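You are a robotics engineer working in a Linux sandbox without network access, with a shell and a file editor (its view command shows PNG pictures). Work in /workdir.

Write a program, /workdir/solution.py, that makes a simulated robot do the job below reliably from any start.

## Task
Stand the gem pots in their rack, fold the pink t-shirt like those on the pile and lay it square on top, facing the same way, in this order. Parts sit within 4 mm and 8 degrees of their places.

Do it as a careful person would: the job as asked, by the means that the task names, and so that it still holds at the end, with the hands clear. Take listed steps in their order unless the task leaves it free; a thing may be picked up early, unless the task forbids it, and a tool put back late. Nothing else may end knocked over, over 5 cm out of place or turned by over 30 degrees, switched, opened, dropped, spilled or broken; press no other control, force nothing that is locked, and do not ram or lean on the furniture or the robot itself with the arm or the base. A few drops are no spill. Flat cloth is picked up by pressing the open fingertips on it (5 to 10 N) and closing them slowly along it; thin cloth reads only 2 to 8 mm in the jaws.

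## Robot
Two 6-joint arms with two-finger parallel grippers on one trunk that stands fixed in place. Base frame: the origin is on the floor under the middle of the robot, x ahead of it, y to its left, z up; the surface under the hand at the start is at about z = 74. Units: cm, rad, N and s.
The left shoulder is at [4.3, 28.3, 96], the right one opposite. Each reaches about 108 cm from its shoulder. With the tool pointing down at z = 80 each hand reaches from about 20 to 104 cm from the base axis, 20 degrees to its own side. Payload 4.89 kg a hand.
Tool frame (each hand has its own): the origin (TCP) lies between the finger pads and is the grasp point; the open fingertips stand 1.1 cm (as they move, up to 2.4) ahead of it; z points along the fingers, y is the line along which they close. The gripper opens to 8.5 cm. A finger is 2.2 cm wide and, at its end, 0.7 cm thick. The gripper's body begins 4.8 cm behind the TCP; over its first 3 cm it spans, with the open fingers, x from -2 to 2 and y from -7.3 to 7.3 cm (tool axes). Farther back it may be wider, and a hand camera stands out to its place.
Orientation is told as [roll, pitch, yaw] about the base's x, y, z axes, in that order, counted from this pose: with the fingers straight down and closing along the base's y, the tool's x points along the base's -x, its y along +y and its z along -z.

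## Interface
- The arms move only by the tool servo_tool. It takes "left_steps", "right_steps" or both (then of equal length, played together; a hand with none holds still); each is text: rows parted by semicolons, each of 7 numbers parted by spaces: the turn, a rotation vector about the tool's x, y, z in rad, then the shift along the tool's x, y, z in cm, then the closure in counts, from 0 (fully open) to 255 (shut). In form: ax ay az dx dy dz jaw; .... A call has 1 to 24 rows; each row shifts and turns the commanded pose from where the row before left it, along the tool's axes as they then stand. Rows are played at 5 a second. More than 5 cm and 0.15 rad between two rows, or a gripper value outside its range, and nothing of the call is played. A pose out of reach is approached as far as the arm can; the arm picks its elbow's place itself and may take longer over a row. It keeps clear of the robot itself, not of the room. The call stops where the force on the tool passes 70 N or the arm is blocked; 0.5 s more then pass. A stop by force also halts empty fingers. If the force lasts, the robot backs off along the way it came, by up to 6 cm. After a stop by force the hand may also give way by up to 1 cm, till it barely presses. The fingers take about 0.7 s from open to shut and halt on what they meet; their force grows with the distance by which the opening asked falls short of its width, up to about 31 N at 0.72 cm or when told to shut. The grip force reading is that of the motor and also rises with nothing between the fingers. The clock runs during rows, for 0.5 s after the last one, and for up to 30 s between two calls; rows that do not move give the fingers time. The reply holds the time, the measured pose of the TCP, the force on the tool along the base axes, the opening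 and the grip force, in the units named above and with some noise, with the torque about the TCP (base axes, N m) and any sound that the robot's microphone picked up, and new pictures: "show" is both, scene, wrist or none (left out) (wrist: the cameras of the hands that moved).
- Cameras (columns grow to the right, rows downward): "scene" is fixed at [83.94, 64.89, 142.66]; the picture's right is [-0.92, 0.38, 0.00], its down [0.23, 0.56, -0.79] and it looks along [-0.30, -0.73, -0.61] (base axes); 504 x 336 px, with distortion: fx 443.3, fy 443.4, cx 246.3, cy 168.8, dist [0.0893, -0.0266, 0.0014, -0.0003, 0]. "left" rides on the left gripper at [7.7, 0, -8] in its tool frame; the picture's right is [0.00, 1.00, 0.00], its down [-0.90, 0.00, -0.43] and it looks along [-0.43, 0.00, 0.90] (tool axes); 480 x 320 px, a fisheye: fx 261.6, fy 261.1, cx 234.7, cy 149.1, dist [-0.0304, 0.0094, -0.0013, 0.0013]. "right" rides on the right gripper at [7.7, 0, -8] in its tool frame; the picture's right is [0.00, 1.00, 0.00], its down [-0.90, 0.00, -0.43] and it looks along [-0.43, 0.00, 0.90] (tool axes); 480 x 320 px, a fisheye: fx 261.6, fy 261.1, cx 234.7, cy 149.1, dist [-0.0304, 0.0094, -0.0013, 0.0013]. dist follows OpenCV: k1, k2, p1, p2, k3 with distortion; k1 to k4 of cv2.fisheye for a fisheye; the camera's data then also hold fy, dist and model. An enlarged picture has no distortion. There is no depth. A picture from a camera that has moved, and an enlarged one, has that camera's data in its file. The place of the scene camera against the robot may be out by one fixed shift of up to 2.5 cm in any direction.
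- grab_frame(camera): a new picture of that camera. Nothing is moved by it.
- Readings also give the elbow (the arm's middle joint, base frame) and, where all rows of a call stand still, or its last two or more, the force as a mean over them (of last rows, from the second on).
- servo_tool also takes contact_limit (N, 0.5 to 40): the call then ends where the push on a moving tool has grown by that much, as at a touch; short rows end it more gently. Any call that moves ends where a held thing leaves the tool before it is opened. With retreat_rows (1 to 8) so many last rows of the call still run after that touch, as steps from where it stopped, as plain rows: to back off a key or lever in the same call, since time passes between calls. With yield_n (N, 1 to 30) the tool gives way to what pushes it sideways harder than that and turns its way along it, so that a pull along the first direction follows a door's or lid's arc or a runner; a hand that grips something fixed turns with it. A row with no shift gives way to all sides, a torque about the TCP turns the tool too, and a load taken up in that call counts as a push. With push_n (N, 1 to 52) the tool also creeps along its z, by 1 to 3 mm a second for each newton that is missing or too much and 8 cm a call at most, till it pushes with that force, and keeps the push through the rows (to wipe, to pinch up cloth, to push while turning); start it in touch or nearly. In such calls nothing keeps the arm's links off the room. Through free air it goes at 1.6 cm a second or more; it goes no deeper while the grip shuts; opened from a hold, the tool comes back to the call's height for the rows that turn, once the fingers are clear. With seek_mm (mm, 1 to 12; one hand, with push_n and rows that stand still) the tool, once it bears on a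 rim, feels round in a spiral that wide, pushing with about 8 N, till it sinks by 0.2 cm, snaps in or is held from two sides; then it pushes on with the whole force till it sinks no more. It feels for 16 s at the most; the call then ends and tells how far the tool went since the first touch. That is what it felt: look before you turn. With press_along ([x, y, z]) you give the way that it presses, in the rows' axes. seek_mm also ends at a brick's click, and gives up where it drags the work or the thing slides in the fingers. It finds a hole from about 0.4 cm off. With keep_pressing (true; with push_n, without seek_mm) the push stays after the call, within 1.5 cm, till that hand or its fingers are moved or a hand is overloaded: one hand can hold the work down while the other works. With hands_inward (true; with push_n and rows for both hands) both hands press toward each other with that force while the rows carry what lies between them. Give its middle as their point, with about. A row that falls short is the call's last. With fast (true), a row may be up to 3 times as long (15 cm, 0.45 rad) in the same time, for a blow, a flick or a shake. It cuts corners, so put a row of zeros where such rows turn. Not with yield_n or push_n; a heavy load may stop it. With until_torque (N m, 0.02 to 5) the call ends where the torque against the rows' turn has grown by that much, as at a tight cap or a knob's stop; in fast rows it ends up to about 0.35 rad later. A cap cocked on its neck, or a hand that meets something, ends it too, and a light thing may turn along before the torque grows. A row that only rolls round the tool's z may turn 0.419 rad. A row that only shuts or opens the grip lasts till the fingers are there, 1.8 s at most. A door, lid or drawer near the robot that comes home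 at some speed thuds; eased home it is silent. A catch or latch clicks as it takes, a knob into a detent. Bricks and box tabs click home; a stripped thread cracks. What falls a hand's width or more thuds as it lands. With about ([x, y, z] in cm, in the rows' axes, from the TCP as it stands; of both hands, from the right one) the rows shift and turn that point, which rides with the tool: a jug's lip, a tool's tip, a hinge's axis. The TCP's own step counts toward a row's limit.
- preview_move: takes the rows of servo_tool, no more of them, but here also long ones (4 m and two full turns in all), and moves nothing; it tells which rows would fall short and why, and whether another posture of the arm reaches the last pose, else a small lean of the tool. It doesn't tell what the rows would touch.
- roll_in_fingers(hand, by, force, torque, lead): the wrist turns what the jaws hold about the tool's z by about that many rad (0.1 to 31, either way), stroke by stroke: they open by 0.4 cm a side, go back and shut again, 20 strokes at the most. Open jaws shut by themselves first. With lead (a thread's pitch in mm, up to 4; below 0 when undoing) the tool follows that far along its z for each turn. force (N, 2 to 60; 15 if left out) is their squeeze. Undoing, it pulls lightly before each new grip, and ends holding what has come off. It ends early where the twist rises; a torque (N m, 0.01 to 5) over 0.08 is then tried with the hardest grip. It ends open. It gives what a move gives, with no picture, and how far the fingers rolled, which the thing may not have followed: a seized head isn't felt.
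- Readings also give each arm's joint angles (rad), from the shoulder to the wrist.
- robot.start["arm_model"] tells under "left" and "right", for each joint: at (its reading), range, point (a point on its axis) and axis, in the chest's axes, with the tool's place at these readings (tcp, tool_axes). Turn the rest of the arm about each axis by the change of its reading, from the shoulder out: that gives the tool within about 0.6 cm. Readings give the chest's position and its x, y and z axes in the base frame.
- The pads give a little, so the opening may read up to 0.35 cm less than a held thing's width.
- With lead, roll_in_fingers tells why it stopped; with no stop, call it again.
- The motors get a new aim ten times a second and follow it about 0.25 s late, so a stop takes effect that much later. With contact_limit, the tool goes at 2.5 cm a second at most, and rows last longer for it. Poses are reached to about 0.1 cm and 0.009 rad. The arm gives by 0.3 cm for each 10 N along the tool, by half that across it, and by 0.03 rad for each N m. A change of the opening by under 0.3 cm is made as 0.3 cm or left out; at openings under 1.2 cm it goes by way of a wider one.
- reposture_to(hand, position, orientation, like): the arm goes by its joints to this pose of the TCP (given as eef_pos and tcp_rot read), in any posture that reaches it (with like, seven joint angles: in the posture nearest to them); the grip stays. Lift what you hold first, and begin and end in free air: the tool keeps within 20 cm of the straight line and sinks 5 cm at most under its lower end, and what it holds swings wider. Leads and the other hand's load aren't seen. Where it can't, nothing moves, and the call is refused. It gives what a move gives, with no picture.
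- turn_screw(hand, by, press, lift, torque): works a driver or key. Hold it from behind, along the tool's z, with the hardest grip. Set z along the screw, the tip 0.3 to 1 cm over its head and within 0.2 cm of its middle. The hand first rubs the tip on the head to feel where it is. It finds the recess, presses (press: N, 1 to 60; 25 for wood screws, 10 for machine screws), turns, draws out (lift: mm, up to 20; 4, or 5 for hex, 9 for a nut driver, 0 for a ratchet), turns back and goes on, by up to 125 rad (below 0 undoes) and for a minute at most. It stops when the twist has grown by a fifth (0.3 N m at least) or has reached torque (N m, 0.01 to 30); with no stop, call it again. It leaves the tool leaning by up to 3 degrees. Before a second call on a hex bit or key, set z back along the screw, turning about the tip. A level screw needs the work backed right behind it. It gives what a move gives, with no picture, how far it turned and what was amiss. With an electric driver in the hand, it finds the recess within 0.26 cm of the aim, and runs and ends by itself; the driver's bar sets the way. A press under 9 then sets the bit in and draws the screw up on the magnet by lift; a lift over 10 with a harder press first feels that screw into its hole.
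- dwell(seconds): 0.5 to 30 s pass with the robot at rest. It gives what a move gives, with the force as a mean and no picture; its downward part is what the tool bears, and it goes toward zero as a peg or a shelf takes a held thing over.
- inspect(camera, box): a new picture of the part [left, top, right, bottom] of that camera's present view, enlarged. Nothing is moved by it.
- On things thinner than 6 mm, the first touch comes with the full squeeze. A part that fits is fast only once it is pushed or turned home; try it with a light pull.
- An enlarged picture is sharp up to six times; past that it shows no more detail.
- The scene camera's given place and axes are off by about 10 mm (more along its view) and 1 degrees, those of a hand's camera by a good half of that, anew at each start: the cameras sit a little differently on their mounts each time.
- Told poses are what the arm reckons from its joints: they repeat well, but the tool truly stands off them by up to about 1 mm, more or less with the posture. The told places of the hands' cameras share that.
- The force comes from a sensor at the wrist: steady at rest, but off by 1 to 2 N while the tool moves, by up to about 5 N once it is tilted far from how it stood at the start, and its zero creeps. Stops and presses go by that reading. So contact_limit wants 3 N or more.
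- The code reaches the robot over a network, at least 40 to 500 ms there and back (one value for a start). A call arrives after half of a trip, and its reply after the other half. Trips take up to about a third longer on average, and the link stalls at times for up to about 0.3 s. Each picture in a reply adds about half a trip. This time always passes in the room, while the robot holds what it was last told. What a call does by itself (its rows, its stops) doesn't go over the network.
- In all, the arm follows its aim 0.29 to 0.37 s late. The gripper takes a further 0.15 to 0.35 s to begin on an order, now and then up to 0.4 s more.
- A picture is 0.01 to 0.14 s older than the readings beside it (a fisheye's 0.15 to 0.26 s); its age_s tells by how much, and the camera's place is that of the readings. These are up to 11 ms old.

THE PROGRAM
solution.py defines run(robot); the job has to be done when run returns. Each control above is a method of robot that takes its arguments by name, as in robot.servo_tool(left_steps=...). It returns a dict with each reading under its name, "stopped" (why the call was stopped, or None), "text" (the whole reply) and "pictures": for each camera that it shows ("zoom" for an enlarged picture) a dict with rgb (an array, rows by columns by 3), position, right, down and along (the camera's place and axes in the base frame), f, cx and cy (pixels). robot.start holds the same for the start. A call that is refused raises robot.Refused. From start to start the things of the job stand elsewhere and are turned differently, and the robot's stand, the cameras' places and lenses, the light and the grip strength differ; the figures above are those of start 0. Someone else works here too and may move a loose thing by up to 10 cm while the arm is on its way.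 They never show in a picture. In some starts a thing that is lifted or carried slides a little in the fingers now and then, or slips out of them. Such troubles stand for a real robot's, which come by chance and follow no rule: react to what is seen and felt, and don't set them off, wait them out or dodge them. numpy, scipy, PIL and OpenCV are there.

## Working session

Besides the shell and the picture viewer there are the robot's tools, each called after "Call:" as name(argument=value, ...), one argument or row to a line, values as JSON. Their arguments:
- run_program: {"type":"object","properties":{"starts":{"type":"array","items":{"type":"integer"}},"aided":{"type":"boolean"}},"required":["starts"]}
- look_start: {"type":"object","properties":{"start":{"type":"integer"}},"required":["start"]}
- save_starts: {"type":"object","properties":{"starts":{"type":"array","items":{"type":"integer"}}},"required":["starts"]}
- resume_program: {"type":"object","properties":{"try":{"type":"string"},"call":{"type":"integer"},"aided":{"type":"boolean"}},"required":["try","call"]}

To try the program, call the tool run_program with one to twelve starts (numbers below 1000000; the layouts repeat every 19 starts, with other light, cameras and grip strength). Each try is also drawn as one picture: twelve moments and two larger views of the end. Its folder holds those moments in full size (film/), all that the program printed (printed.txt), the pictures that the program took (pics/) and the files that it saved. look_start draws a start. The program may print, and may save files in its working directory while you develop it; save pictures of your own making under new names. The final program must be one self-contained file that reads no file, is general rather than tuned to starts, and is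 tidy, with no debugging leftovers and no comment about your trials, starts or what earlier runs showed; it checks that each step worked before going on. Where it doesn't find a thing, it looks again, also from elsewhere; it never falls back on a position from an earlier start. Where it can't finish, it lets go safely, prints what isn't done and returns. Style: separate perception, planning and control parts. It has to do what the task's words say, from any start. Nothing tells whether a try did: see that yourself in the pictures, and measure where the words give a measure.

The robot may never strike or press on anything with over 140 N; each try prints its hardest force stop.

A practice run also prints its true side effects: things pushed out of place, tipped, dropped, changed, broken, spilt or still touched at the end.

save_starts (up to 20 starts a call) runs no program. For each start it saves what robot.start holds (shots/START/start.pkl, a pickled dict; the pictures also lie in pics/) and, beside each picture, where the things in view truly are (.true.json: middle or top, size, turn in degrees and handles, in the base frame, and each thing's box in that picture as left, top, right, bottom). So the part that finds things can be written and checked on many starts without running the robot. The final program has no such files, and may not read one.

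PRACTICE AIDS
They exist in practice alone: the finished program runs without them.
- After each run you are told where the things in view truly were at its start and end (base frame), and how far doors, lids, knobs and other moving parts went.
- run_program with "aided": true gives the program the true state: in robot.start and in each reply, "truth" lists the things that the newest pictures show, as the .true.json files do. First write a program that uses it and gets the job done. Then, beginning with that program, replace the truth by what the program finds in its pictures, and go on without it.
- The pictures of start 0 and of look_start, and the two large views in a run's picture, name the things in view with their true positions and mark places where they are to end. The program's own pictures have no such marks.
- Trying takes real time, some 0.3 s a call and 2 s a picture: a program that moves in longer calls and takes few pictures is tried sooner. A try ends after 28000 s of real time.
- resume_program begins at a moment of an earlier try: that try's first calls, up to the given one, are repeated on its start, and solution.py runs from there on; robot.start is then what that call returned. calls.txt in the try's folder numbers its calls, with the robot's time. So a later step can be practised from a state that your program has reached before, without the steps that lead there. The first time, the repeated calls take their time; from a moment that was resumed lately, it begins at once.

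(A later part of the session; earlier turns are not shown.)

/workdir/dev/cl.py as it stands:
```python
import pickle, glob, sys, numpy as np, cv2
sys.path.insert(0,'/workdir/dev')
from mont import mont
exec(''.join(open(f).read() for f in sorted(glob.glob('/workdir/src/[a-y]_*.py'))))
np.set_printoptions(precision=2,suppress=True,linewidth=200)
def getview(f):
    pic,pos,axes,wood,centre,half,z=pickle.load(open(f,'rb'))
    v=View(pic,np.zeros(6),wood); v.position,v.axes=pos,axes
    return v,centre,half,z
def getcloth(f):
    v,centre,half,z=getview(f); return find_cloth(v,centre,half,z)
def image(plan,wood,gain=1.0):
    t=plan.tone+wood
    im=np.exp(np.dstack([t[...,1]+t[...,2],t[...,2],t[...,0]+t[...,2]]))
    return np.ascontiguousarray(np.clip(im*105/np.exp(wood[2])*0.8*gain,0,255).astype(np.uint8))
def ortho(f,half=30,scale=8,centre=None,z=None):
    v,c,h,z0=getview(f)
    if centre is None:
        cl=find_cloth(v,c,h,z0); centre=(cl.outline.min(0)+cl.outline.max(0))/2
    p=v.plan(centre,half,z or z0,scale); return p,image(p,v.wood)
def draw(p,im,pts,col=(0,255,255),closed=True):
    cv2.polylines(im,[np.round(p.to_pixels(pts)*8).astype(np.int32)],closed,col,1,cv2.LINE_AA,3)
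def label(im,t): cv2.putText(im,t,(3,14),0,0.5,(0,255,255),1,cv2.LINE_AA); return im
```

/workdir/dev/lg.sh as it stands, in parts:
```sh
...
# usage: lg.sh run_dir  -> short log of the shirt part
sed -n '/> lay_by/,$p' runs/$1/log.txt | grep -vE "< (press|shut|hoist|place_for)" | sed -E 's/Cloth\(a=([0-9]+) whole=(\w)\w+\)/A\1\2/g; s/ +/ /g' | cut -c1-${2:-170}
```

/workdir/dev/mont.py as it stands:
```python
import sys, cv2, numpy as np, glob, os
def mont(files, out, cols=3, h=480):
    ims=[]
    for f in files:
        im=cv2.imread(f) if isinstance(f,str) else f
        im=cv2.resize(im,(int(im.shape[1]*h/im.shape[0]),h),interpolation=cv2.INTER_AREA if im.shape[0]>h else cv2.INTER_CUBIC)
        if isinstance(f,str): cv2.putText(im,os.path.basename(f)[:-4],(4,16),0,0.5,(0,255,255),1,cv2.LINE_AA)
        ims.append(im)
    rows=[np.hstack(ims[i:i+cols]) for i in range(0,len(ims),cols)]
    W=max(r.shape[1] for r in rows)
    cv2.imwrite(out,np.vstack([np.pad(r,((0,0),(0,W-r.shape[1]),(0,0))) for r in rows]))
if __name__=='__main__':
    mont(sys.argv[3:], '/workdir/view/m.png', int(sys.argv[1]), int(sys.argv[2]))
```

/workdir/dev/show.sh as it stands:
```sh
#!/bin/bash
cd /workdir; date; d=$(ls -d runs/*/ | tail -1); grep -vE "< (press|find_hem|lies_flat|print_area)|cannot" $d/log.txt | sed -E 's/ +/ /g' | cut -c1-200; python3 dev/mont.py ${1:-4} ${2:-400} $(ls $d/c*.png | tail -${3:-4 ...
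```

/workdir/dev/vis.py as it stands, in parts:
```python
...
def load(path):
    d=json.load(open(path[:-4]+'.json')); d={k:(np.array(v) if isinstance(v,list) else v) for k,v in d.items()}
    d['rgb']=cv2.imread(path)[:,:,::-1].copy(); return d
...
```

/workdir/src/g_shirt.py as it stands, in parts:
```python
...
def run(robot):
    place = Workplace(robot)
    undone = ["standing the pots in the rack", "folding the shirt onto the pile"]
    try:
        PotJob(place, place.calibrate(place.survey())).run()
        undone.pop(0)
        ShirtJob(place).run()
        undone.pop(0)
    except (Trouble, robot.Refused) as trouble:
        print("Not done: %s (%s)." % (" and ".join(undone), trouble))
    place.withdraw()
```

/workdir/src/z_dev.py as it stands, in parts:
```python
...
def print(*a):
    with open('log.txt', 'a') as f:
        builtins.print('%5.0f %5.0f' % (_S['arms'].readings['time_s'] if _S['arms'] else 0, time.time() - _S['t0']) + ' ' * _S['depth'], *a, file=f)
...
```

Call:
run_program(
  starts=[19,20,22,23,26,27,28,30,31,32,34,35],
  aided=true,
)

```text
start 19: the program ran to its end; ended at 1009 s after 505 calls; force stops 0; side effects: gem tee is still touched; picture: runs/032_start19/film.png
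truly, at the start (base frame, cm): pot rack middle [83.2, -12.9, 74.8], turned 13.0 degrees; gem pot middle [35.7, -8.8, 75.9], turned -45.0 degrees; gem pot middle [53.6, -7.8, 75.9], turned -96.0 degrees; gem pot middle [65.0, -8.9, 75.9], turned 172.0 degrees; pink t-shirt middle [51.3, 19.5, 76.6], its own corners (two of the hem, then the upper outer ends) [[52.9, 18.6, 74.1], [50.4, 24.8, 74.1], [48.8, 28.7, 74.5], [56.7, 11.3, 74.1]], the middle of its top edge [52.9, 30.9, 74.1], 24% lying open; folded green t-shirt middle [45.5, -32.7, 77.1], turned -86.0 degrees; folded white t-shirt middle [46.7, -32.1, 75.0], turned -89.0 degrees; light switch rocker middle [98.5, 60.0, 114.3], turned to 7.0 degrees (shut -7.0, open 7.0)
truly, at the end (base frame, cm): pot rack middle [83.2, -12.9, 74.8], turned 13.0 degrees; gem pot middle [83.1, -12.9, 76.5], turned -119.0 degrees; gem pot middle [76.5, -14.5, 76.5], turned -171.0 degrees; gem pot middle [89.8, -11.3, 76.5], turned 97.0 degrees; pink t-shirt middle [27.4, -36.9, 92.3], its own corners (two of the hem, then the upper outer ends) [[27.1, -27.6, 102.6], [28.1, -37.9, 102.8], [22.5, -36.6, 93.0], [28.5, -35.6, 96.1]], the middle of its top edge [25.5, -41.0, 100.1], 12% lying open; folded green t-shirt middle [45.5, -32.7, 77.1], turned -86.0 degrees; wide petal ring middle [40.8, -51.7, 75.1], turned -80.0 degrees; folded white t-shirt middle [46.7, -32.1, 75.0], turned -89.0 degrees; wide petal ring middle [40.9, -65.6, 75.1], turned -60.0 degrees; wide petal ring middle [55.8, -51.7, 75.1], turned -90.0 degrees
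truly, parts that move: light switch rocker turns from -7 (shut) to 7 (open) degrees: 7 at the start, 7 to 7 on the way, 7 at the end

start 20: the program ran to its end; ended at 443 s after 214 calls; force stops 0; side effects: none; picture: runs/032_start20/film.png
truly, at the start (base frame, cm): pot rack middle [71.0, -20.5, 74.8], turned 82.0 degrees; gem pot middle [64.9, 0.6, 75.9], turned 32.0 degrees; gem pot middle [35.1, 0.8, 75.9], turned 138.0 degrees; gem pot middle [43.8, -3.4, 75.9], turned -127.0 degrees; pink t-shirt middle [48.5, 21.6, 76.6], its own corners (two of the hem, then the upper outer ends) [[50.0, 20.5, 74.1], [48.2, 26.9, 74.1], [47.1, 30.9, 74.5], [52.9, 12.7, 74.1]], the middle of its top edge [51.4, 32.7, 74.1], 24% lying open; folded green t-shirt middle [46.2, -27.1, 77.1], turned -90.0 degrees; folded white t-shirt middle [47.2, -26.8, 75.0], turned -92.0 degrees; wide petal ring middle [55.8, -46.7, 75.1], turned -90.0 degrees; wide petal ring middle [40.8, -46.7, 75.1], turned -80.0 degrees
truly, at the end (base frame, cm): pot rack middle [71.0, -20.5, 74.8], turned 82.0 degrees; gem pot middle [72.0, -13.8, 76.5], turned 26.0 degrees; gem pot middle [70.0, -27.3, 76.5], turned 132.0 degrees; gem pot middle [71.0, -20.4, 76.5], turned -132.0 degrees; pink t-shirt middle [43.9, -28.2, 79.9], its own corners (two of the hem, then the upper outer ends) [[55.4, -22.0, 79.2], [54.6, -29.9, 79.9], [43.8, -25.0, 82.3], [48.1, -27.2, 78.7]], the middle of its top edge [49.7, -33.1, 80.5], 28% lying open; wide petal ring middle [40.8, -46.7, 75.1], turned -80.0 degrees; wide petal ring middle [55.8, -46.7, 75.1], turned -90.0 degrees; wide petal ring middle [40.9, -60.6, 75.1], turned -60.0 degrees; folded green t-shirt middle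 [46.2, -27.1, 77.1], turned -90.0 degrees; leaf pair middle [57.8, -58.0, 74.6], turned 0.0 degrees; folded white t-shirt middle [47.2, -26.8, 75.0], turned -92.0 degrees; stamen ring middle [37.8, -71.5, 74.5], turned -90.0 degrees

start 22: the program ran to its end; ended at 1123 s after 481 calls; force stops 0; side effects: gem tee is still touched; picture: runs/032_start22/film.png
truly, at the start (base frame, cm): pot rack middle [91.7, -30.7, 74.8], turned 70.0 degrees; gem pot middle [60.7, -20.3, 75.9], turned 85.0 degrees; gem pot middle [72.7, -7.9, 75.9], turned 117.0 degrees; gem pot middle [81.7, -15.2, 75.9], turned 74.0 degrees; pink t-shirt middle [64.0, 16.8, 76.6], its own corners (two of the hem, then the upper outer ends) [[65.6, 15.7, 74.1], [63.6, 22.1, 74.1], [62.4, 26.1, 74.5], [68.7, 8.1, 74.1]], the middle of its top edge [66.7, 28.0, 74.1], 24% lying open; folded green t-shirt middle [57.7, -35.9, 77.1], turned -89.0 degrees; folded white t-shirt middle [58.8, -35.5, 75.0], turned -91.0 degrees; wide petal ring middle [50.9, -56.6, 75.1], turned -80.0 degrees; wide petal ring middle [65.8, -56.6, 75.1], turned -90.0 degrees
truly, at the end (base frame, cm): pot rack middle [91.7, -30.7, 74.8], turned 70.0 degrees; gem pot middle [89.5, -37.2, 76.5], turned 120.0 degrees; gem pot middle [91.7, -30.8, 76.5], turned 83.0 degrees; gem pot middle [94.0, -24.3, 76.5], turned -12.0 degrees; pink t-shirt middle [77.6, 3.9, 74.8], its own corners (two of the hem, then the upper outer ends) [[65.7, -15.3, 74.6], [84.9, -17.0, 74.9], [73.4, 14.1, 74.6], [61.5, 9.2, 74.7]], the middle of its top edge [81.3, 22.0, 75.7], 61% lying open; folded white t-shirt middle [58.8, -35.5, 75.0], turned -91.0 degrees; folded green t-shirt middle [57.8, -35.9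, 77.1], turned -89.0 degrees

start 23: the program ran to its end; ended at 1057 s after 479 calls; force stops 0; side effects: gem tee is still touched; picture: runs/032_start23/film.png
truly, at the start (base frame, cm): pot rack middle [80.0, -18.5, 74.8], turned 45.0 degrees; gem pot middle [49.5, -4.2, 75.9], turned 144.0 degrees; gem pot middle [57.3, -3.9, 75.9], turned 146.0 degrees; gem pot middle [34.1, 1.9, 75.9], turned 108.0 degrees; pink t-shirt middle [55.1, 27.7, 76.6], its own corners (two of the hem, then the upper outer ends) [[57.0, 27.5, 74.1], [52.1, 32.1, 74.1], [49.0, 34.9, 74.5], [63.6, 22.5, 74.1]], the middle of its top edge [51.8, 38.7, 74.1], 24% lying open; wide petal ring middle [50.8, -41.6, 75.1], turned -90.0 degrees; folded green t-shirt middle [42.0, -22.4, 77.1], turned -87.0 degrees; folded white t-shirt middle [43.2, -21.8, 75.0], turned -90.0 degrees; leaf pair middle [52.8, -53.0, 74.6], turned 0.0 degrees; wide petal ring middle [35.8, -41.7, 75.1], turned -80.0 degrees
truly, at the end (base frame, cm): pot rack middle [80.0, -18.5, 74.8], turned 45.0 degrees; gem pot middle [80.0, -18.4, 76.5], turned 99.0 degrees; gem pot middle [75.1, -23.3, 76.5], turned 60.0 degrees; gem pot middle [84.8, -13.6, 76.5], turned 62.0 degrees; pink t-shirt middle [42.9, 11.8, 104.1], its own corners (two of the hem, then the upper outer ends) [[43.6, 36.2, 93.1], [44.8, 27.2, 118.6], [42.2, -5.1, 119.2], [42.4, 4.9, 79.0]], the middle of its top edge [44.1, -7.1, 102.4], 14% lying open

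start 26: the program ran to its end; ended at 466 s after 211 calls; force stops 0; side effects: none; picture: runs/032_start26/film.png
truly, at the start (base frame, cm): pot rack middle [88.4, -16.6, 74.8], turned -37.0 degrees; gem pot middle [41.2, -12.2, 75.9], turned -154.0 degrees; gem pot middle [46.7, -4.7, 75.9], turned 108.0 degrees; gem pot middle [65.3, -20.2, 75.9], turned 58.0 degrees; pink t-shirt middle [65.8, 11.0, 76.6], its own corners (two of the hem, then the upper outer ends) [[67.7, 11.1, 74.1], [62.2, 14.9, 74.1], [58.7, 17.3, 74.5], [74.9, 7.0, 74.1]], the middle of its top edge [61.0, 21.4, 74.1], 24% lying open; folded green t-shirt middle [51.8, -36.1, 77.1], turned -90.0 degrees; folded white t-shirt middle [52.8, -35.9, 75.0], turned -92.0 degrees; wide petal ring middle [60.8, -56.6, 75.1], turned -90.0 degrees; wide petal ring middle [45.9, -56.6, 75.1], turned -80.0 degrees
truly, at the end (base frame, cm): pot rack middle [88.4, -16.6, 74.8], turned -37.0 degrees; gem pot middle [88.4, -16.7, 76.5], turned -45.0 degrees; gem pot middle [83.0, -12.6, 76.5], turned 159.0 degrees; gem pot middle [93.8, -20.8, 76.5], turned 104.0 degrees; pink t-shirt middle [50.5, -36.1, 79.5], its own corners (two of the hem, then the upper outer ends) [[60.0, -31.7, 79.0], [58.1, -40.3, 78.8], [53.0, -33.7, 79.5], [50.1, -36.2, 79.0]], the middle of its top edge [60.7, -38.3, 78.6], 27% lying open; folded green t-shirt middle [51.8, -36.2, 77.1], turned -90.0 degrees; wide petal ring middle [45.9, -56.6, 75.1], turned -80.0 degrees; folded white t-shirt middle [52.8, -35.9, 75.0], turned -92.0 degrees; wide petal ring middle [60.8, -56.6, 75.1], turned -90.0 degrees; wide petal ring middle [45.9, -70.6, 75.1], turned -60.0 degrees; leaf pair middle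 [62.8, -68.0, 74.6], turned 0.0 degrees

start 27: the program ran to its end; ended at 248 s after 139 calls; force stops 0; side effects: none; picture: runs/032_start27/film.png
truly, at the start (base frame, cm): pot rack middle [84.1, -14.9, 74.8], turned 3.0 degrees; gem pot middle [53.9, 16.4, 75.9], turned -12.0 degrees; gem pot middle [66.2, 10.8, 75.9], turned 171.0 degrees; gem pot middle [51.4, 0.1, 75.9], turned -41.0 degrees; pink t-shirt middle [68.7, 30.6, 76.6], its own corners (two of the hem, then the upper outer ends) [[70.5, 30.0, 74.1], [66.9, 35.7, 74.1], [64.6, 39.2, 74.5], [75.5, 23.5, 74.1]], the middle of its top edge [68.3, 42.1, 74.1], 24% lying open; folded green t-shirt middle [57.2, -23.2, 77.1], turned -83.0 degrees; folded white t-shirt middle [58.3, -22.3, 75.0], turned -86.0 degrees; wide petal ring middle [50.8, -41.7, 75.1], turned -80.0 degrees; wide petal ring middle [65.8, -41.7, 75.1], turned -90.0 degrees
truly, at the end (base frame, cm): pot rack middle [84.1, -14.9, 74.8], turned 3.0 degrees; gem pot middle [72.9, -0.6, 76.0], turned -157.0 degrees; gem pot middle [84.2, -14.8, 76.5], turned 55.0 degrees; gem pot middle [77.3, -15.1, 76.5], turned -127.0 degrees; pink t-shirt middle [68.7, 30.6, 76.6], its own corners (two of the hem, then the upper outer ends) [[70.5, 30.0, 74.1], [66.9, 35.7, 74.1], [64.6, 39.2, 74.5], [75.5, 23.5, 74.1]], the middle of its top edge [68.3, 42.1, 74.1], 24% lying open; wide petal ring middle [50.8, -41.7, 75.1], turned -80.0 degrees; wide petal ring middle [50.9, -55.6, 75.1], turned -60.0 degrees; stamen ring middle [47.8, -66.5, 74.5], turned -90.0 degrees; wide petal ring middle [65.8, -41.7, 75.1], turned -90.0 degrees; folded green t-shirt middle [57.2, -23.2, 77.1], turned -83.0 degrees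; leaf pair middle [67.8, -53.0, 74.6], turned 0.0 degrees; folded white t-shirt middle [58.3, -22.3, 75.0], turned -86.0 degrees

start 28: the program ran to its end; ended at 485 s after 234 calls; force stops 0; side effects: none; picture: runs/032_start28/film.png
truly, at the start (base frame, cm): pot rack middle [80.8, -5.1, 74.8], turned 94.0 degrees; gem pot middle [48.5, 15.7, 75.9], turned -167.0 degrees; gem pot middle [68.7, 1.7, 75.9], turned -115.0 degrees; gem pot middle [55.6, 3.7, 75.9], turned 53.0 degrees; pink t-shirt middle [65.0, 30.4, 76.6], its own corners (two of the hem, then the upper outer ends) [[66.7, 29.6, 74.1], [63.9, 35.7, 74.1], [62.0, 39.5, 74.5], [70.8, 22.5, 74.1]], the middle of its top edge [66.1, 41.9, 74.1], 24% lying open; folded green t-shirt middle [50.5, -15.8, 77.1], turned -89.0 degrees; folded white t-shirt middle [51.5, -15.4, 75.0], turned -92.0 degrees; wide petal ring middle [60.8, -36.7, 75.1], turned -90.0 degrees; wide petal ring middle [45.8, -36.7, 75.1], turned -80.0 degrees; leaf pair middle [62.8, -48.0, 74.6], turned 0.0 degrees; wide petal ring middle [45.9, -50.6, 75.1], turned -60.0 degrees
truly, at the end (base frame, cm): pot rack middle [80.8, -5.1, 74.8], turned 94.0 degrees; gem pot middle [81.3, -11.9, 76.5], turned -162.0 degrees; gem pot middle [80.7, -5.1, 76.5], turned -103.0 degrees; gem pot middle [80.3, 1.7, 76.5], turned 59.0 degrees; pink t-shirt middle [49.2, -15.8, 79.4], its own corners (two of the hem, then the upper outer ends) [[59.6, -11.9, 79.5], [59.6, -19.5, 79.9], [50.2, -9.1, 79.6], [50.7, -21.0, 79.1]], the middle of its top edge [59.0, -17.4, 79.0], 28% lying open; wide petal ring middle [45.9, -50.6, 75.1], turned -60.0 degrees; wide petal ring middle [45.8, -36.7, 75.1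], turned -80.0 degrees; stamen ring middle [42.8, -61.5, 74.5], turned -90.0 degrees; leaf pair middle [62.8, -48.0, 74.6], turned 0.0 degrees; wide petal ring middle [60.8, -36.7, 75.1], turned -90.0 degrees; stem planter middle [61.8, -71.5, 84.7], turned -90.0 degrees; folded green t-shirt middle [50.5, -15.8, 77.1], turned -89.0 degrees

start 30: the program ran to its end; ended at 1057 s after 490 calls; force stops 0; side effects: gem tee is still touched; picture: runs/032_start30/film.png
truly, at the start (base frame, cm): pot rack middle [75.7, 9.1, 74.8], turned 92.0 degrees; gem pot middle [44.9, 21.5, 75.9], turned 72.0 degrees; gem pot middle [58.0, 6.6, 75.9], turned 44.0 degrees; gem pot middle [49.0, 12.5, 75.9], turned -60.0 degrees; pink t-shirt middle [61.2, 36.1, 76.6], its own corners (two of the hem, then the upper outer ends) [[63.0, 36.1, 74.1], [57.8, 40.2, 74.1], [54.5, 42.8, 74.5], [70.0, 31.6, 74.1]], the middle of its top edge [56.9, 46.8, 74.1], 24% lying open; folded green t-shirt middle [50.6, -13.2, 77.1], turned -90.0 degrees; folded white t-shirt middle [51.6, -12.9, 75.0], turned -92.0 degrees
truly, at the end (base frame, cm): pot rack middle [75.7, 8.8, 74.8], turned 92.0 degrees; gem pot middle [76.0, 2.0, 76.5], turned 69.0 degrees; gem pot middle [75.7, 8.8, 76.5], turned 44.0 degrees; gem pot middle [75.6, 15.5, 76.5], turned -68.0 degrees; pink t-shirt middle [61.7, 44.1, 74.6], its own corners (two of the hem, then the upper outer ends) [[77.2, 59.7, 75.6], [76.3, 30.7, 74.2], [50.1, 28.5, 76.5], [49.8, 64.6, 75.6]], the middle of its top edge [43.8, 41.6, 74.3], 78% lying open
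truly, parts that move: light switch rocker turns from -7 (shut) to 7 (open) degrees: 7 at the start, 7 to 7 on the way, 7 at the end

start 31: the program ran to its end; ended at 1096 s after 474 calls; force stops 0; side effects: gem tee is still touched; picture: runs/032_start31/film.png
truly, at the start (base frame, cm): pot rack middle [91.8, -13.0, 74.8], turned -128.0 degrees; gem pot middle [48.3, 0.6, 75.9], turned -92.0 degrees; gem pot middle [54.9, -7.7, 75.9], turned 162.0 degrees; gem pot middle [77.8, -10.2, 75.9], turned -22.0 degrees; pink t-shirt middle [66.0, 12.1, 76.6], its own corners (two of the hem, then the upper outer ends) [[67.4, 10.9, 74.1], [66.3, 17.5, 74.1], [65.5, 21.6, 74.5], [69.7, 3.0, 74.1]], the middle of its top edge [70.0, 22.9, 74.1], 24% lying open; folded green t-shirt middle [59.7, -31.1, 77.1], turned -96.0 degrees; folded white t-shirt middle [60.7, -31.4, 75.0], turned -99.0 degrees; wide petal ring middle [65.8, -51.7, 75.1], turned -90.0 degrees; wide petal ring middle [50.8, -51.7, 75.1], turned -80.0 degrees
truly, at the end (base frame, cm): pot rack middle [91.6, -12.9, 74.8], turned -127.0 degrees; gem pot middle [95.7, -7.6, 76.5], turned -98.0 degrees; gem pot middle [91.7, -12.9, 76.5], turned 129.0 degrees; gem pot middle [87.5, -18.4, 76.5], turned -55.0 degrees; pink t-shirt middle [62.5, 17.4, 75.3], its own corners (two of the hem, then the upper outer ends) [[54.1, 20.1, 77.1], [55.6, 14.4, 76.6], [60.0, 21.8, 75.4], [58.2, 15.2, 75.7]], the middle of its top edge [50.2, 16.8, 74.2], 29% lying open; folded white t-shirt middle [60.7, -31.4, 75.0], turned -99.0 degrees; folded green t-shirt middle [59.7, -31.1, 77.1], turned -96.0 degrees
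truly, parts that move: light switch rocker turns from -7 (shut) to 7 (open) degrees: 7 at the start, 7 to 7 on the way, 7 at the end

start 32: the program ran to its end; ended at 491 s after 228 calls; force stops 0; side effects: none; picture: runs/032_start32/film.png
truly, at the start (base frame, cm): pot rack middle [68.8, -12.3, 74.8], turned 177.0 degrees; gem pot middle [59.2, 4.0, 75.9], turned 158.0 degrees; gem pot middle [44.8, -9.7, 75.9], turned 81.0 degrees; gem pot middle [66.0, -27.4, 75.9], turned 29.0 degrees; pink t-shirt middle [47.0, 19.3, 76.6], its own corners (two of the hem, then the upper outer ends) [[48.6, 18.2, 74.1], [46.7, 24.6, 74.1], [45.4, 28.6, 74.5], [51.6, 10.6, 74.1]], the middle of its top edge [49.7, 30.4, 74.1], 24% lying open; wide petal ring middle [50.8, -46.6, 75.1], turned -90.0 degrees; leaf pair middle [52.8, -58.0, 74.6], turned 0.0 degrees; folded green t-shirt middle [40.0, -26.8, 77.1], turned -91.0 degrees; folded white t-shirt middle [41.0, -26.6, 75.0], turned -94.0 degrees
truly, at the end (base frame, cm): pot rack middle [68.8, -12.3, 74.8], turned 177.0 degrees; gem pot middle [68.8, -12.3, 76.5], turned -116.0 degrees; gem pot middle [61.9, -11.9, 76.5], turned -170.0 degrees; gem pot middle [75.6, -12.6, 76.5], turned 119.0 degrees; pink t-shirt middle [37.9, -27.3, 79.7], its own corners (two of the hem, then the upper outer ends) [[48.8, -22.6, 79.4], [48.2, -29.5, 78.5], [39.1, -24.3, 81.6], [40.4, -32.3, 79.6]], the middle of its top edge [45.2, -32.0, 81.2], 27% lying open; wide petal ring middle [50.8, -46.6, 75.1], turned -90.0 degrees; wide petal ring middle [35.8, -46.7, 75.1], turned -80.0 degrees; leaf pair middle [52.8, -58.0, 74.6], turned 0.0 degrees; wide petal ring middle [35.9, -60.6, 75.1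], turned -60.0 degrees; folded green t-shirt middle [40.0, -26.8, 77.1], turned -91.0 degrees; folded white t-shirt middle [41.0, -26.6, 75.0], turned -94.0 degrees; stamen ring middle [32.8, -71.5, 74.5], turned -90.0 degrees

start 34: the program ran to its end; ended at 1009 s after 452 calls; force stops 0; side effects: none; picture: runs/032_start34/film.png
truly, at the start (base frame, cm): pot rack middle [68.4, -31.2, 74.8], turned -5.0 degrees; gem pot middle [69.6, -5.7, 75.9], turned 173.0 degrees; gem pot middle [55.1, 3.6, 75.9], turned 63.0 degrees; gem pot middle [59.5, -6.3, 75.9], turned -14.0 degrees; pink t-shirt middle [43.2, 18.2, 76.6], its own corners (two of the hem, then the upper outer ends) [[45.1, 18.0, 74.1], [40.3, 22.6, 74.1], [37.2, 25.5, 74.5], [51.5, 12.8, 74.1]], the middle of its top edge [40.1, 29.2, 74.1], 24% lying open; folded green t-shirt middle [41.3, -26.1, 77.1], turned -99.0 degrees; folded white t-shirt middle [42.3, -26.4, 75.0], turned -102.0 degrees; wide petal ring middle [50.8, -46.6, 75.1], turned -90.0 degrees; wide petal ring middle [35.8, -46.7, 75.1], turned -80.0 degrees; leaf pair middle [52.8, -58.0, 74.6], turned 0.0 degrees
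truly, at the end (base frame, cm): pot rack middle [68.4, -31.2, 74.8], turned -5.0 degrees; gem pot middle [68.4, -31.2, 76.5], turned -101.0 degrees; gem pot middle [75.2, -31.7, 76.5], turned 149.0 degrees; gem pot middle [61.6, -30.6, 76.5], turned 72.0 degrees; pink t-shirt middle [61.2, 11.5, 75.0], its own corners (two of the hem, then the upper outer ends) [[67.8, 14.1, 76.5], [68.0, -9.5, 74.9], [69.7, 26.4, 76.9], [45.9, 15.7, 74.1]], the middle of its top edge [49.7, 23.1, 74.2], 45% lying open; folded white t-shirt middle [42.3, -26.4, 75.0], turned -102.0 degrees; folded green t-shirt middle [41.3, -26.1, 77.1], turned -99.0 degrees; wide petal ring middle [50.8, -46.6, 75.1], turned -90.0 degrees
truly, parts that move: light switch rocker turns from -7 (shut) to 7 (open) degrees: 7 at the start, 7 to 7 on the way, 7 at the end

start 35: the program ran to its end; ended at 151 s after 79 calls; force stops 0; side effects: none; picture: runs/032_start35/film.png
truly, at the start (base frame, cm): pot rack middle [76.1, -20.9, 74.8], turned 107.0 degrees; gem pot middle [49.7, -19.0, 75.9], turned 21.0 degrees; gem pot middle [39.2, -15.2, 75.9], turned 17.0 degrees; gem pot middle [60.4, -26.4, 75.9], turned -168.0 degrees; pink t-shirt middle [54.8, 8.1, 76.6], its own corners (two of the hem, then the upper outer ends) [[56.7, 7.7, 74.1], [52.6, 13.0, 74.1], [49.9, 16.3, 74.5], [62.3, 1.7, 74.1]], the middle of its top edge [53.3, 19.5, 74.1], 24% lying open; folded green t-shirt middle [45.0, -42.5, 77.1], turned -94.0 degrees; folded white t-shirt middle [46.0, -42.6, 75.0], turned -97.0 degrees; wide petal ring middle [55.8, -61.6, 75.1], turned -90.0 degrees; wide petal ring middle [40.9, -61.6, 75.1], turned -80.0 degrees; leaf pair middle [57.8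, -73.0, 74.6], turned 0.0 degrees
truly, at the end (base frame, cm): pot rack middle [76.1, -20.9, 74.8], turned 107.0 degrees; gem pot middle [76.1, -20.8, 76.5], turned 38.0 degrees; gem pot middle [74.1, -14.4, 76.5], turned 34.0 degrees; gem pot middle [78.0, -27.4, 76.5], turned -151.0 degrees; pink t-shirt middle [54.8, 8.1, 76.6], its own corners (two of the hem, then the upper outer ends) [[56.7, 7.7, 74.1], [52.6, 13.0, 74.1], [49.9, 16.3, 74.5], [62.3, 1.7, 74.1]], the middle of its top edge [53.3, 19.5, 74.1], 24% lying open; folded green t-shirt middle [45.0, -42.5, 77.1], turned -94.0 degrees; folded white t-shirt middle [46.0, -42.6, 75.0], turned -97.0 degrees; wide petal ring middle [40.9, -61.6, 75.1], turned -80.0 degrees; wide petal ring middle [55.8, -61.6, 75.1], turned -90.0 degrees; wide petal ring middle [40.9, -75.6, 75.1], turned -60.0 degrees; leaf pair middle [57.8, -73.0, 74.6], turned 0.0 degrees
```

```bash
cd /workdir; cat > dev/sum.sh <<'E'
#!/bin/bash
# usage: sum.sh run_prefix -> one compact story per start
for d in /workdir/runs/$1*; do echo "== $(basename $d)"; python3 - $d <<'P'
import sys,re
out=[]
for l in open(sys.argv[1]+'/log.txt'):
    m=re.match(r'\s*(\d+)\s+(\d+)\s+(.*)',l)
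    if not m:
        if 'Error' in l: out.append(l.strip()[:80])
        continue
    t=m.group(3)
    if t.startswith('> lay_by'): out.append(t.split()[1][7:])
    elif re.match(r'< lay_by.* = False',t): out[-1]+='(no)'
    elif t.startswith('> fold_over'): out.append('H' if t.endswith('3.00)') else 'F')
    elif t.startswith('> stack'): out.append('stack')
    elif t.startswith('< lies_flat') and 'None' not in t.split('=')[-1]: out.append('FLAT')
    elif t.startswith(('Shirt:','Pots:','Not done')): out.append('['+t[:110]+']')
    elif t.startswith('< left_behind') and 'True' in t: out.append('LEFT')
    elif t.startswith('ONPILE'): out.append(re.sub(r' +',' ',t[7:]))
    elif t.startswith('END'): out.append('END %s/%s'%m.group(1,2))
print(' '.join(out))
P
done
E
chmod +x dev/sum.sh; dev/sum.sh 032
```

```text
== 032_start19
ends hem FLAT F F H stack off [-3.96 -0.52] ang 7.7 size [22.79 19.07] fill 0.86 off [-0.57 -0.27] ang 2.8 size [22.13 18.88] fill 0.88 off [-0.3 -0.07] ang 1.5 size [21.7 18.84] fill 0.88 [Shirt: the shirt on the pile is not face up] off [-0.34 -0.08] ang 1.5 size [21.63 18.77] fill 0.89 corners corners ends hem FLAT hem hem corners hem FLAT F F H stack if time.time() - _S['t0'] > LIMIT: raise TimeoutError('dev limit') TimeoutError: dev limit END 1009/4573
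== 032_start20
ends hem FLAT F F H stack off [-3.8 -0.69] ang 8.5 size [22.46 19.67] fill 0.90 off [-0.34 -0.07] ang 3.0 size [21.99 19.85] fill 0.93 off [-0.18 0.06] ang 1.9 size [21.82 19.98] fill 0.92 END 442/1826
== 032_start22
ends hem FLAT F F H stack LEFT LEFT off [-8.73 -3.33] ang 6.1 size [18.25 29.27] fill 0.51 [Shirt: the shirt on the pile does not lie within its edges] off [-8.73 -3.27] ang 5.8 size [18.09 29.28] fill 0.51 corners hem hem hem corners corners hem hem hem corners(no) ends corners if time.time() - _S['t0'] > LIMIT: raise TimeoutError('dev limit') TimeoutError: dev limit END 1122/4538
== 032_start23
[Pots: a move was stopped: stopped in row 7 (right hand): the held thing left the tool; the commanded pose is n] ends hem FLAT F F H stack off [-3.38 -0.52] ang 6.5 size [23.04 21.1 ] fill 0.88 off [-0.77 -0.53] ang 3.2 size [22.77 20.37] fill 0.90 off [-0.51 -0.17] ang 1.7 size [22.3 20.7] fill 0.89 [Shirt: the shirt on the pile is not of the others' size] off [-0.52 -0.17] ang 1.5 size [22.31 20.67] fill 0.89 corners(no) ends corners corners hem hem hem corners hem hem hem corners if time.time() - _S['t0'] > LIMIT: raise TimeoutError('dev limit') TimeoutError: dev limit END 1057/4507
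== 032_start26
[Pots: a move was stopped: stopped in row 11 (right hand): the held thing left the tool; the commanded pose is ] ends hem FLAT F F H stack off [-1.2 0.52] ang -0.2 size [21.31 19.39] fill 0.94 off [-0.09 0.19] ang -1.7 size [21.69 19.56] fill 0.92 END 465/1766
== 032_start27
[Pots: a move was stopped: stopped in row 7 (right hand): the held thing left the tool; the commanded pose is n] [Pots: a move was stopped: stopped in row 11 (right hand): the held thing left the tool; the commanded pose is ] [Pots: a pot is no longer where it was] [Pots: a pot is no longer where it was] [Pots: a pot is no longer where it was] [Pots: a pot is no longer where it was] [Pots: a pot is no longer where it was] [Pots: a pot is no longer where it was] [Not done: standing the pots in the rack and folding the shirt onto the pile (not all pots stand in the rack).] END 248/248
== 032_start28
[Pots: no pot is between the fingers] ends hem FLAT F F H stack LEFT off [-2.14 -0.23] ang 1.5 size [21.58 18.81] fill 0.94 off [-0.25 0.04] ang -0.2 size [21.37 18.86] fill 0.96 END 485/1940
== 032_start30
[Pots: a move was stopped: stopped in row 3 (left hand): the force on the tool changed by as much as was asked;] ends hem FLAT F F H [Shirt: the shirt did not fold in half] corners(no) ends corners corners ends corners hem(no) corners ends corners corners ends hem(no) corners hem if time.time() - _S['t0'] > LIMIT: raise TimeoutError('dev limit') TimeoutError: dev limit END 1057/4541
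== 032_start31
[Pots: a move was stopped: stopped in row 3 (right hand): the held thing left the tool; the commanded pose is n] ends hem FLAT F F H stack off [-4.47 -0.6 ] ang 10.1 size [23.63 19.8 ] fill 0.87 off [-0.1 -0.08] ang 4.3 size [23.17 19.76] fill 0.85 off [-0.07 0.06] ang 3.1 size [23.26 19.84] fill 0.84 [Shirt: the shirt on the pile is not face up] off [-0.09 0.03] ang 1.6 size [22.93 19.86] fill 0.85 corners(no) ends corners corners hem hem hem corners hem FLAT F F H if time.time() - _S['t0'] > LIMIT: raise TimeoutError('dev limit') TimeoutError: dev limit END 1096/4512
== 032_start32
[Pots: no pot is between the fingers] ends hem FLAT F F H stack off [-2.64 -0.32] ang 6.4 size [21.31 18.45] fill 0.92 off [-0.33 0.17] ang 2.1 size [22.01 19.14] fill 0.89 END 490/1851
== 032_start34
ends corners hem hem hem corners(no) ends corners hem hem FLAT F F H stack [Shirt: there is no cloth between the fingers] corners(no) ends [Shirt: the shirt did not follow the hand] ends corners(no) ends corners if time.time() - _S['t0'] > LIMIT: raise TimeoutError('dev limit') TimeoutError: dev limit END 1008/4506
== 032_start35
ends AttributeError: 'NoneType' object has no attribute 'items' END 146/139
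```

```bash
cd /workdir; cat > dev/stages.py <<'E'
import sys,re
exec(open('/workdir/dev/cl.py').read())
def kinds(d):
    out=[]
    for f in sorted(glob.glob(d+'/c*.pkl')):
        z=pickle.load(open(f,'rb'))[6]; out.append((f,round(z-74,1)))
    return out
def tile(f,half,scale,lab,centre=None):
    try: p,im=ortho(f,half,scale,centre)
    except Exception: p,im=ortho(f,half,scale,getview(f)[1])
    return label(im,lab+' '+f[-7:-4])
if __name__=='__main__':
    cols=[]
    for s in sys.argv[2:]:
        d=f'/workdir/runs/{sys.argv[1]}_start{s}'; K=kinds(d)
        i=[k for k,(f,z) in enumerate(K) if z==1.5]
        if not i: continue
        i=i[0]; j=[k for k,(f,z) in enumerate(K) if z>4 and k>i]
        strip=tile(K[i-1][0],25,8,s)[:,200-112:200+112]; label(np.ascontiguousarray(strip),s)
        col=[label(np.ascontiguousarray(strip),s),tile(K[i][0],14,8,s)]
        for k in ([j[0],j[min(2,len(j)-1)]] if j else []): col.append(tile(K[k][0],14,8,s))
        while len(col)<4: col.append(np.zeros((224,224,3),np.uint8))
        cols.append(np.vstack(col))
    cv2.imwrite('/workdir/view/m.png',np.hstack(cols))
E
python3 dev/stages.py 032 19 20 22 23 26 28 31 32 34; for s in 19 20 22 23 26 28 31 32 34; do echo $s $(sed -n '/> fold_over.*3.00)$/,/ONPILE/p' runs/032_start$s/log.txt | grep -E "PACKET|shut" | head -7 | sed -E 's/.*PACKET/P/; s/.*None \[[^]]*\] F\[[^]]*\] (o[0-9.]+) \|.* (o[0-9.]+)/\1 \2/'); done
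```

```text
19 o0.69 o0.81 P [22.8 18.85] sh [-10.16 6.91 -11.44 -6.72] o0.23 o0.64 o0.81 o0.28 P [22.86 18.17] sh [-10.22 6.58 -10.64 -6.65] o0.16 o0.71
20 o0.79 o0.36 P [22.65 19.32] sh [ -9.63 7.1 -11.33 -7.11] o0.72 o0.68
22 o0.31 o0.37 P [22.81 17.86] sh [-10.35 6.61 -11.41 -6.49] o0.15 o0.53 P [21.55 21.07] sh [-10.78 8.19 -10.63 -7.57] o0.59 o0.40 P [21.45 25.34] sh [-4.01 3.35 -9.55 -7.63] o0.40 o0.37
23 o0.76 o0.40 P [22.74 21.12] sh [ -9.23 8.04 -10.02 -8.14] o0.72 o0.68
26 o0.28 o0.32 P [22.95 19.33] sh [ -9.79 7.29 -11.38 -6.92] o0.60 o0.52
28 o0.72 o0.84 P [21.93 18.95] sh [ -9.78 6.85 -10.99 -6.94] o0.28 o0.80 P [22.31 19.55] sh [ -9.68 7.24 -10.99 -7.31] o0.68 o0.88
31 o0.84 o0.40 P [21.96 19.66] sh [ -9.65 7.01 -10.66 -7.17] o0.21 o0.84 o0.21 o0.23
32 o0.77 o0.24 P [23.37 18.75] sh [-10.37 6.9 -11.5 -6.54] o0.33 o0.73
34 o0.36 o0.29 P [22.25 18.03] sh [-11.01 6.24 -10.42 -6.54] o0.00 o0.44 o0.47 o8.51 o0.32 o8.51 o0.32 o0.29 o0.36 o8.51
```

View /workdir/view/m.png

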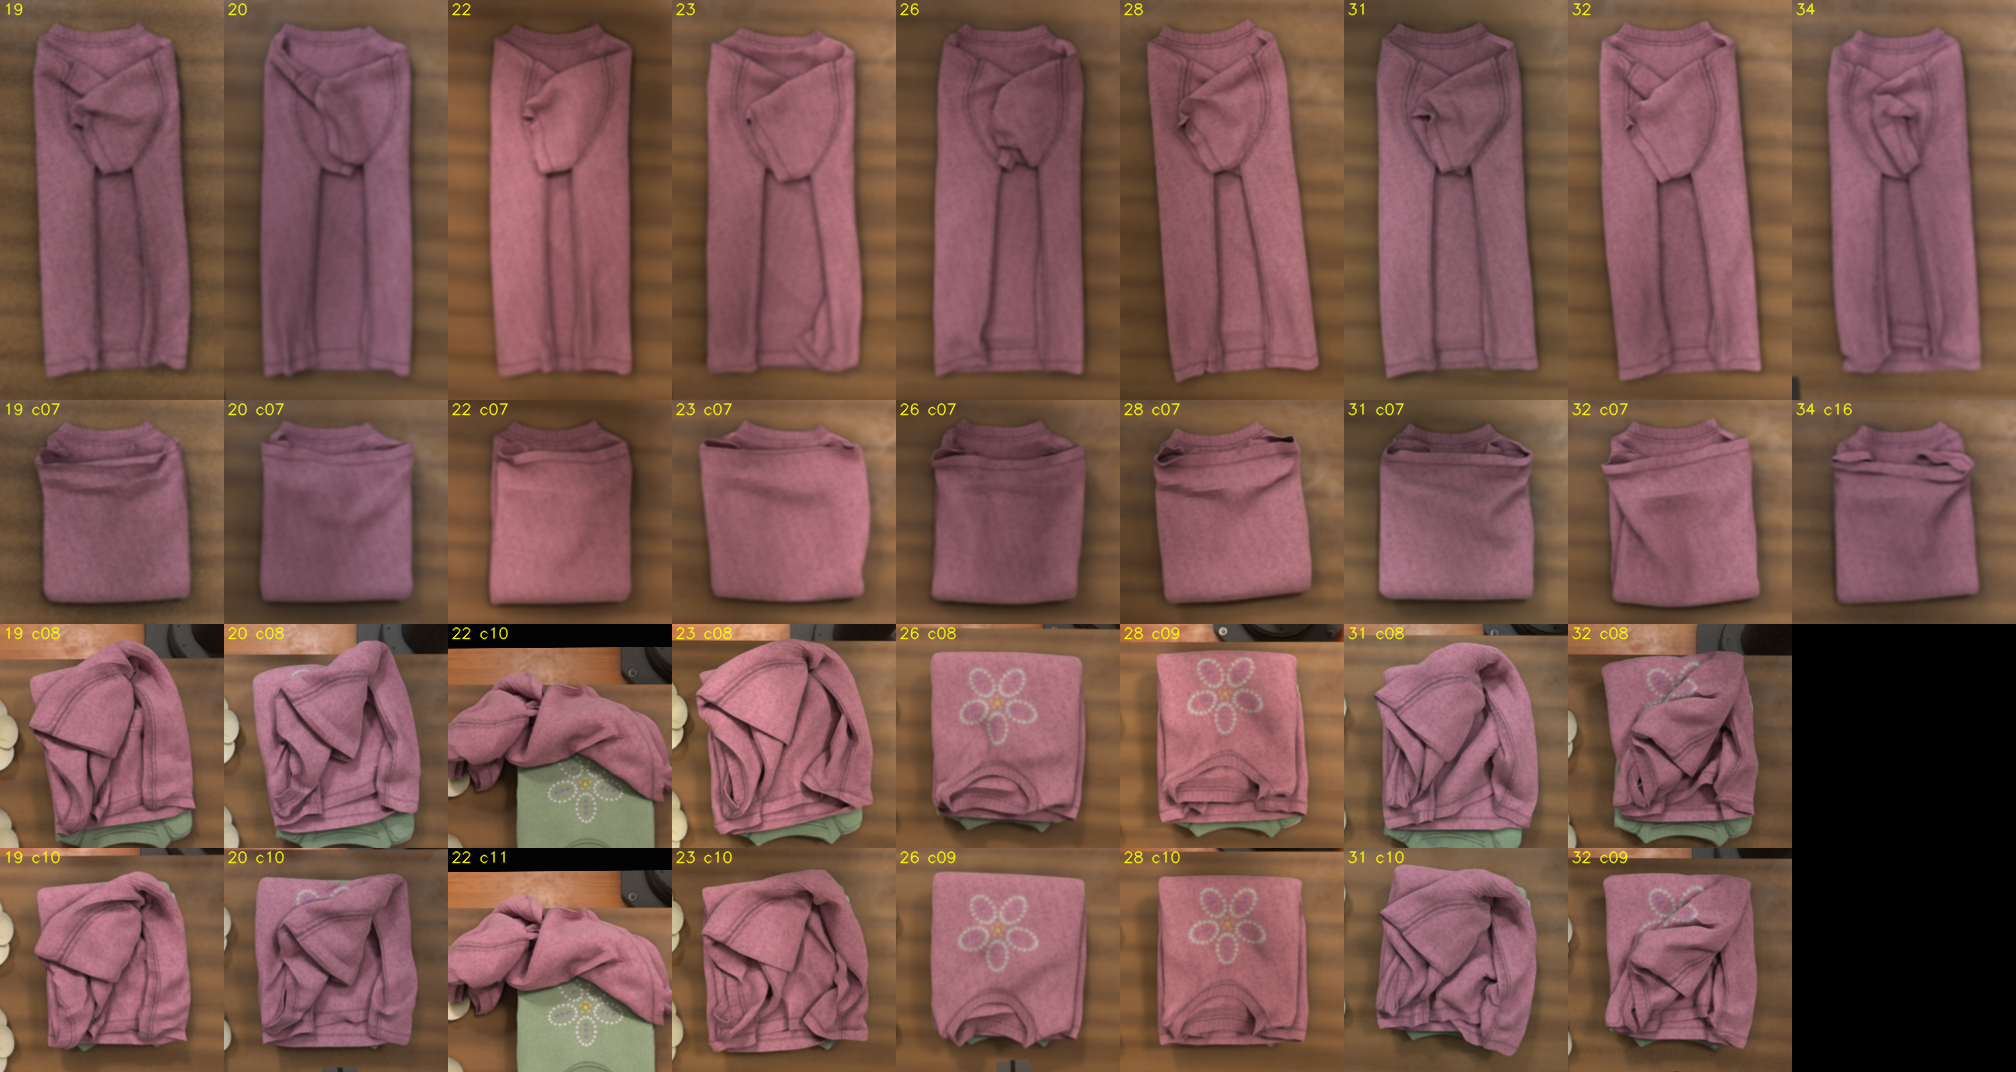

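```bash
cd /workdir; cat > /tmp/t23.py <<'E'
exec(open('/workdir/dev/cl.py').read())
import json
ims=[]
for s in (19,20,23,31,32,26):
    fs=[]
    for f in sorted(glob.glob(f'/workdir/runs/032_start{s}/pics/*zoom*.json')):
        d=json.load(open(f)); p=np.array(d['position']); fs.append((f,p))
    k=[i for i in range(30,len(fs)-1) if 95<fs[i][1][2]<103 and 95<fs[i+1][1][2]<103 and abs(fs[i][1][1]-fs[i+1][1][1])>20] or [i for i in range(20,len(fs)-1) if 95<fs[i][1][2]<103 and 95<fs[i+1][1][2]<103 and abs(fs[i][1][1]-fs[i+1][1][1])>20]
    for f,p in fs[k[0]:k[0]+2]:
        im=cv2.imread(f[:-5]+'.png'); ims.append(label(cv2.resize(im,(260,int(260*im.shape[0]/im.shape[1]))),str(s)))
mont(ims[::2]+ims[1::2],'/workdir/view/m.png',6,220)
E
python3 /tmp/t23.py
```

```text
Traceback (most recent call last):
  File "/tmp/t23.py", line 9, in <module>
    for f,p in fs[k[0]:k[0]+2]:
                  ~^^^
IndexError: list index out of range
```

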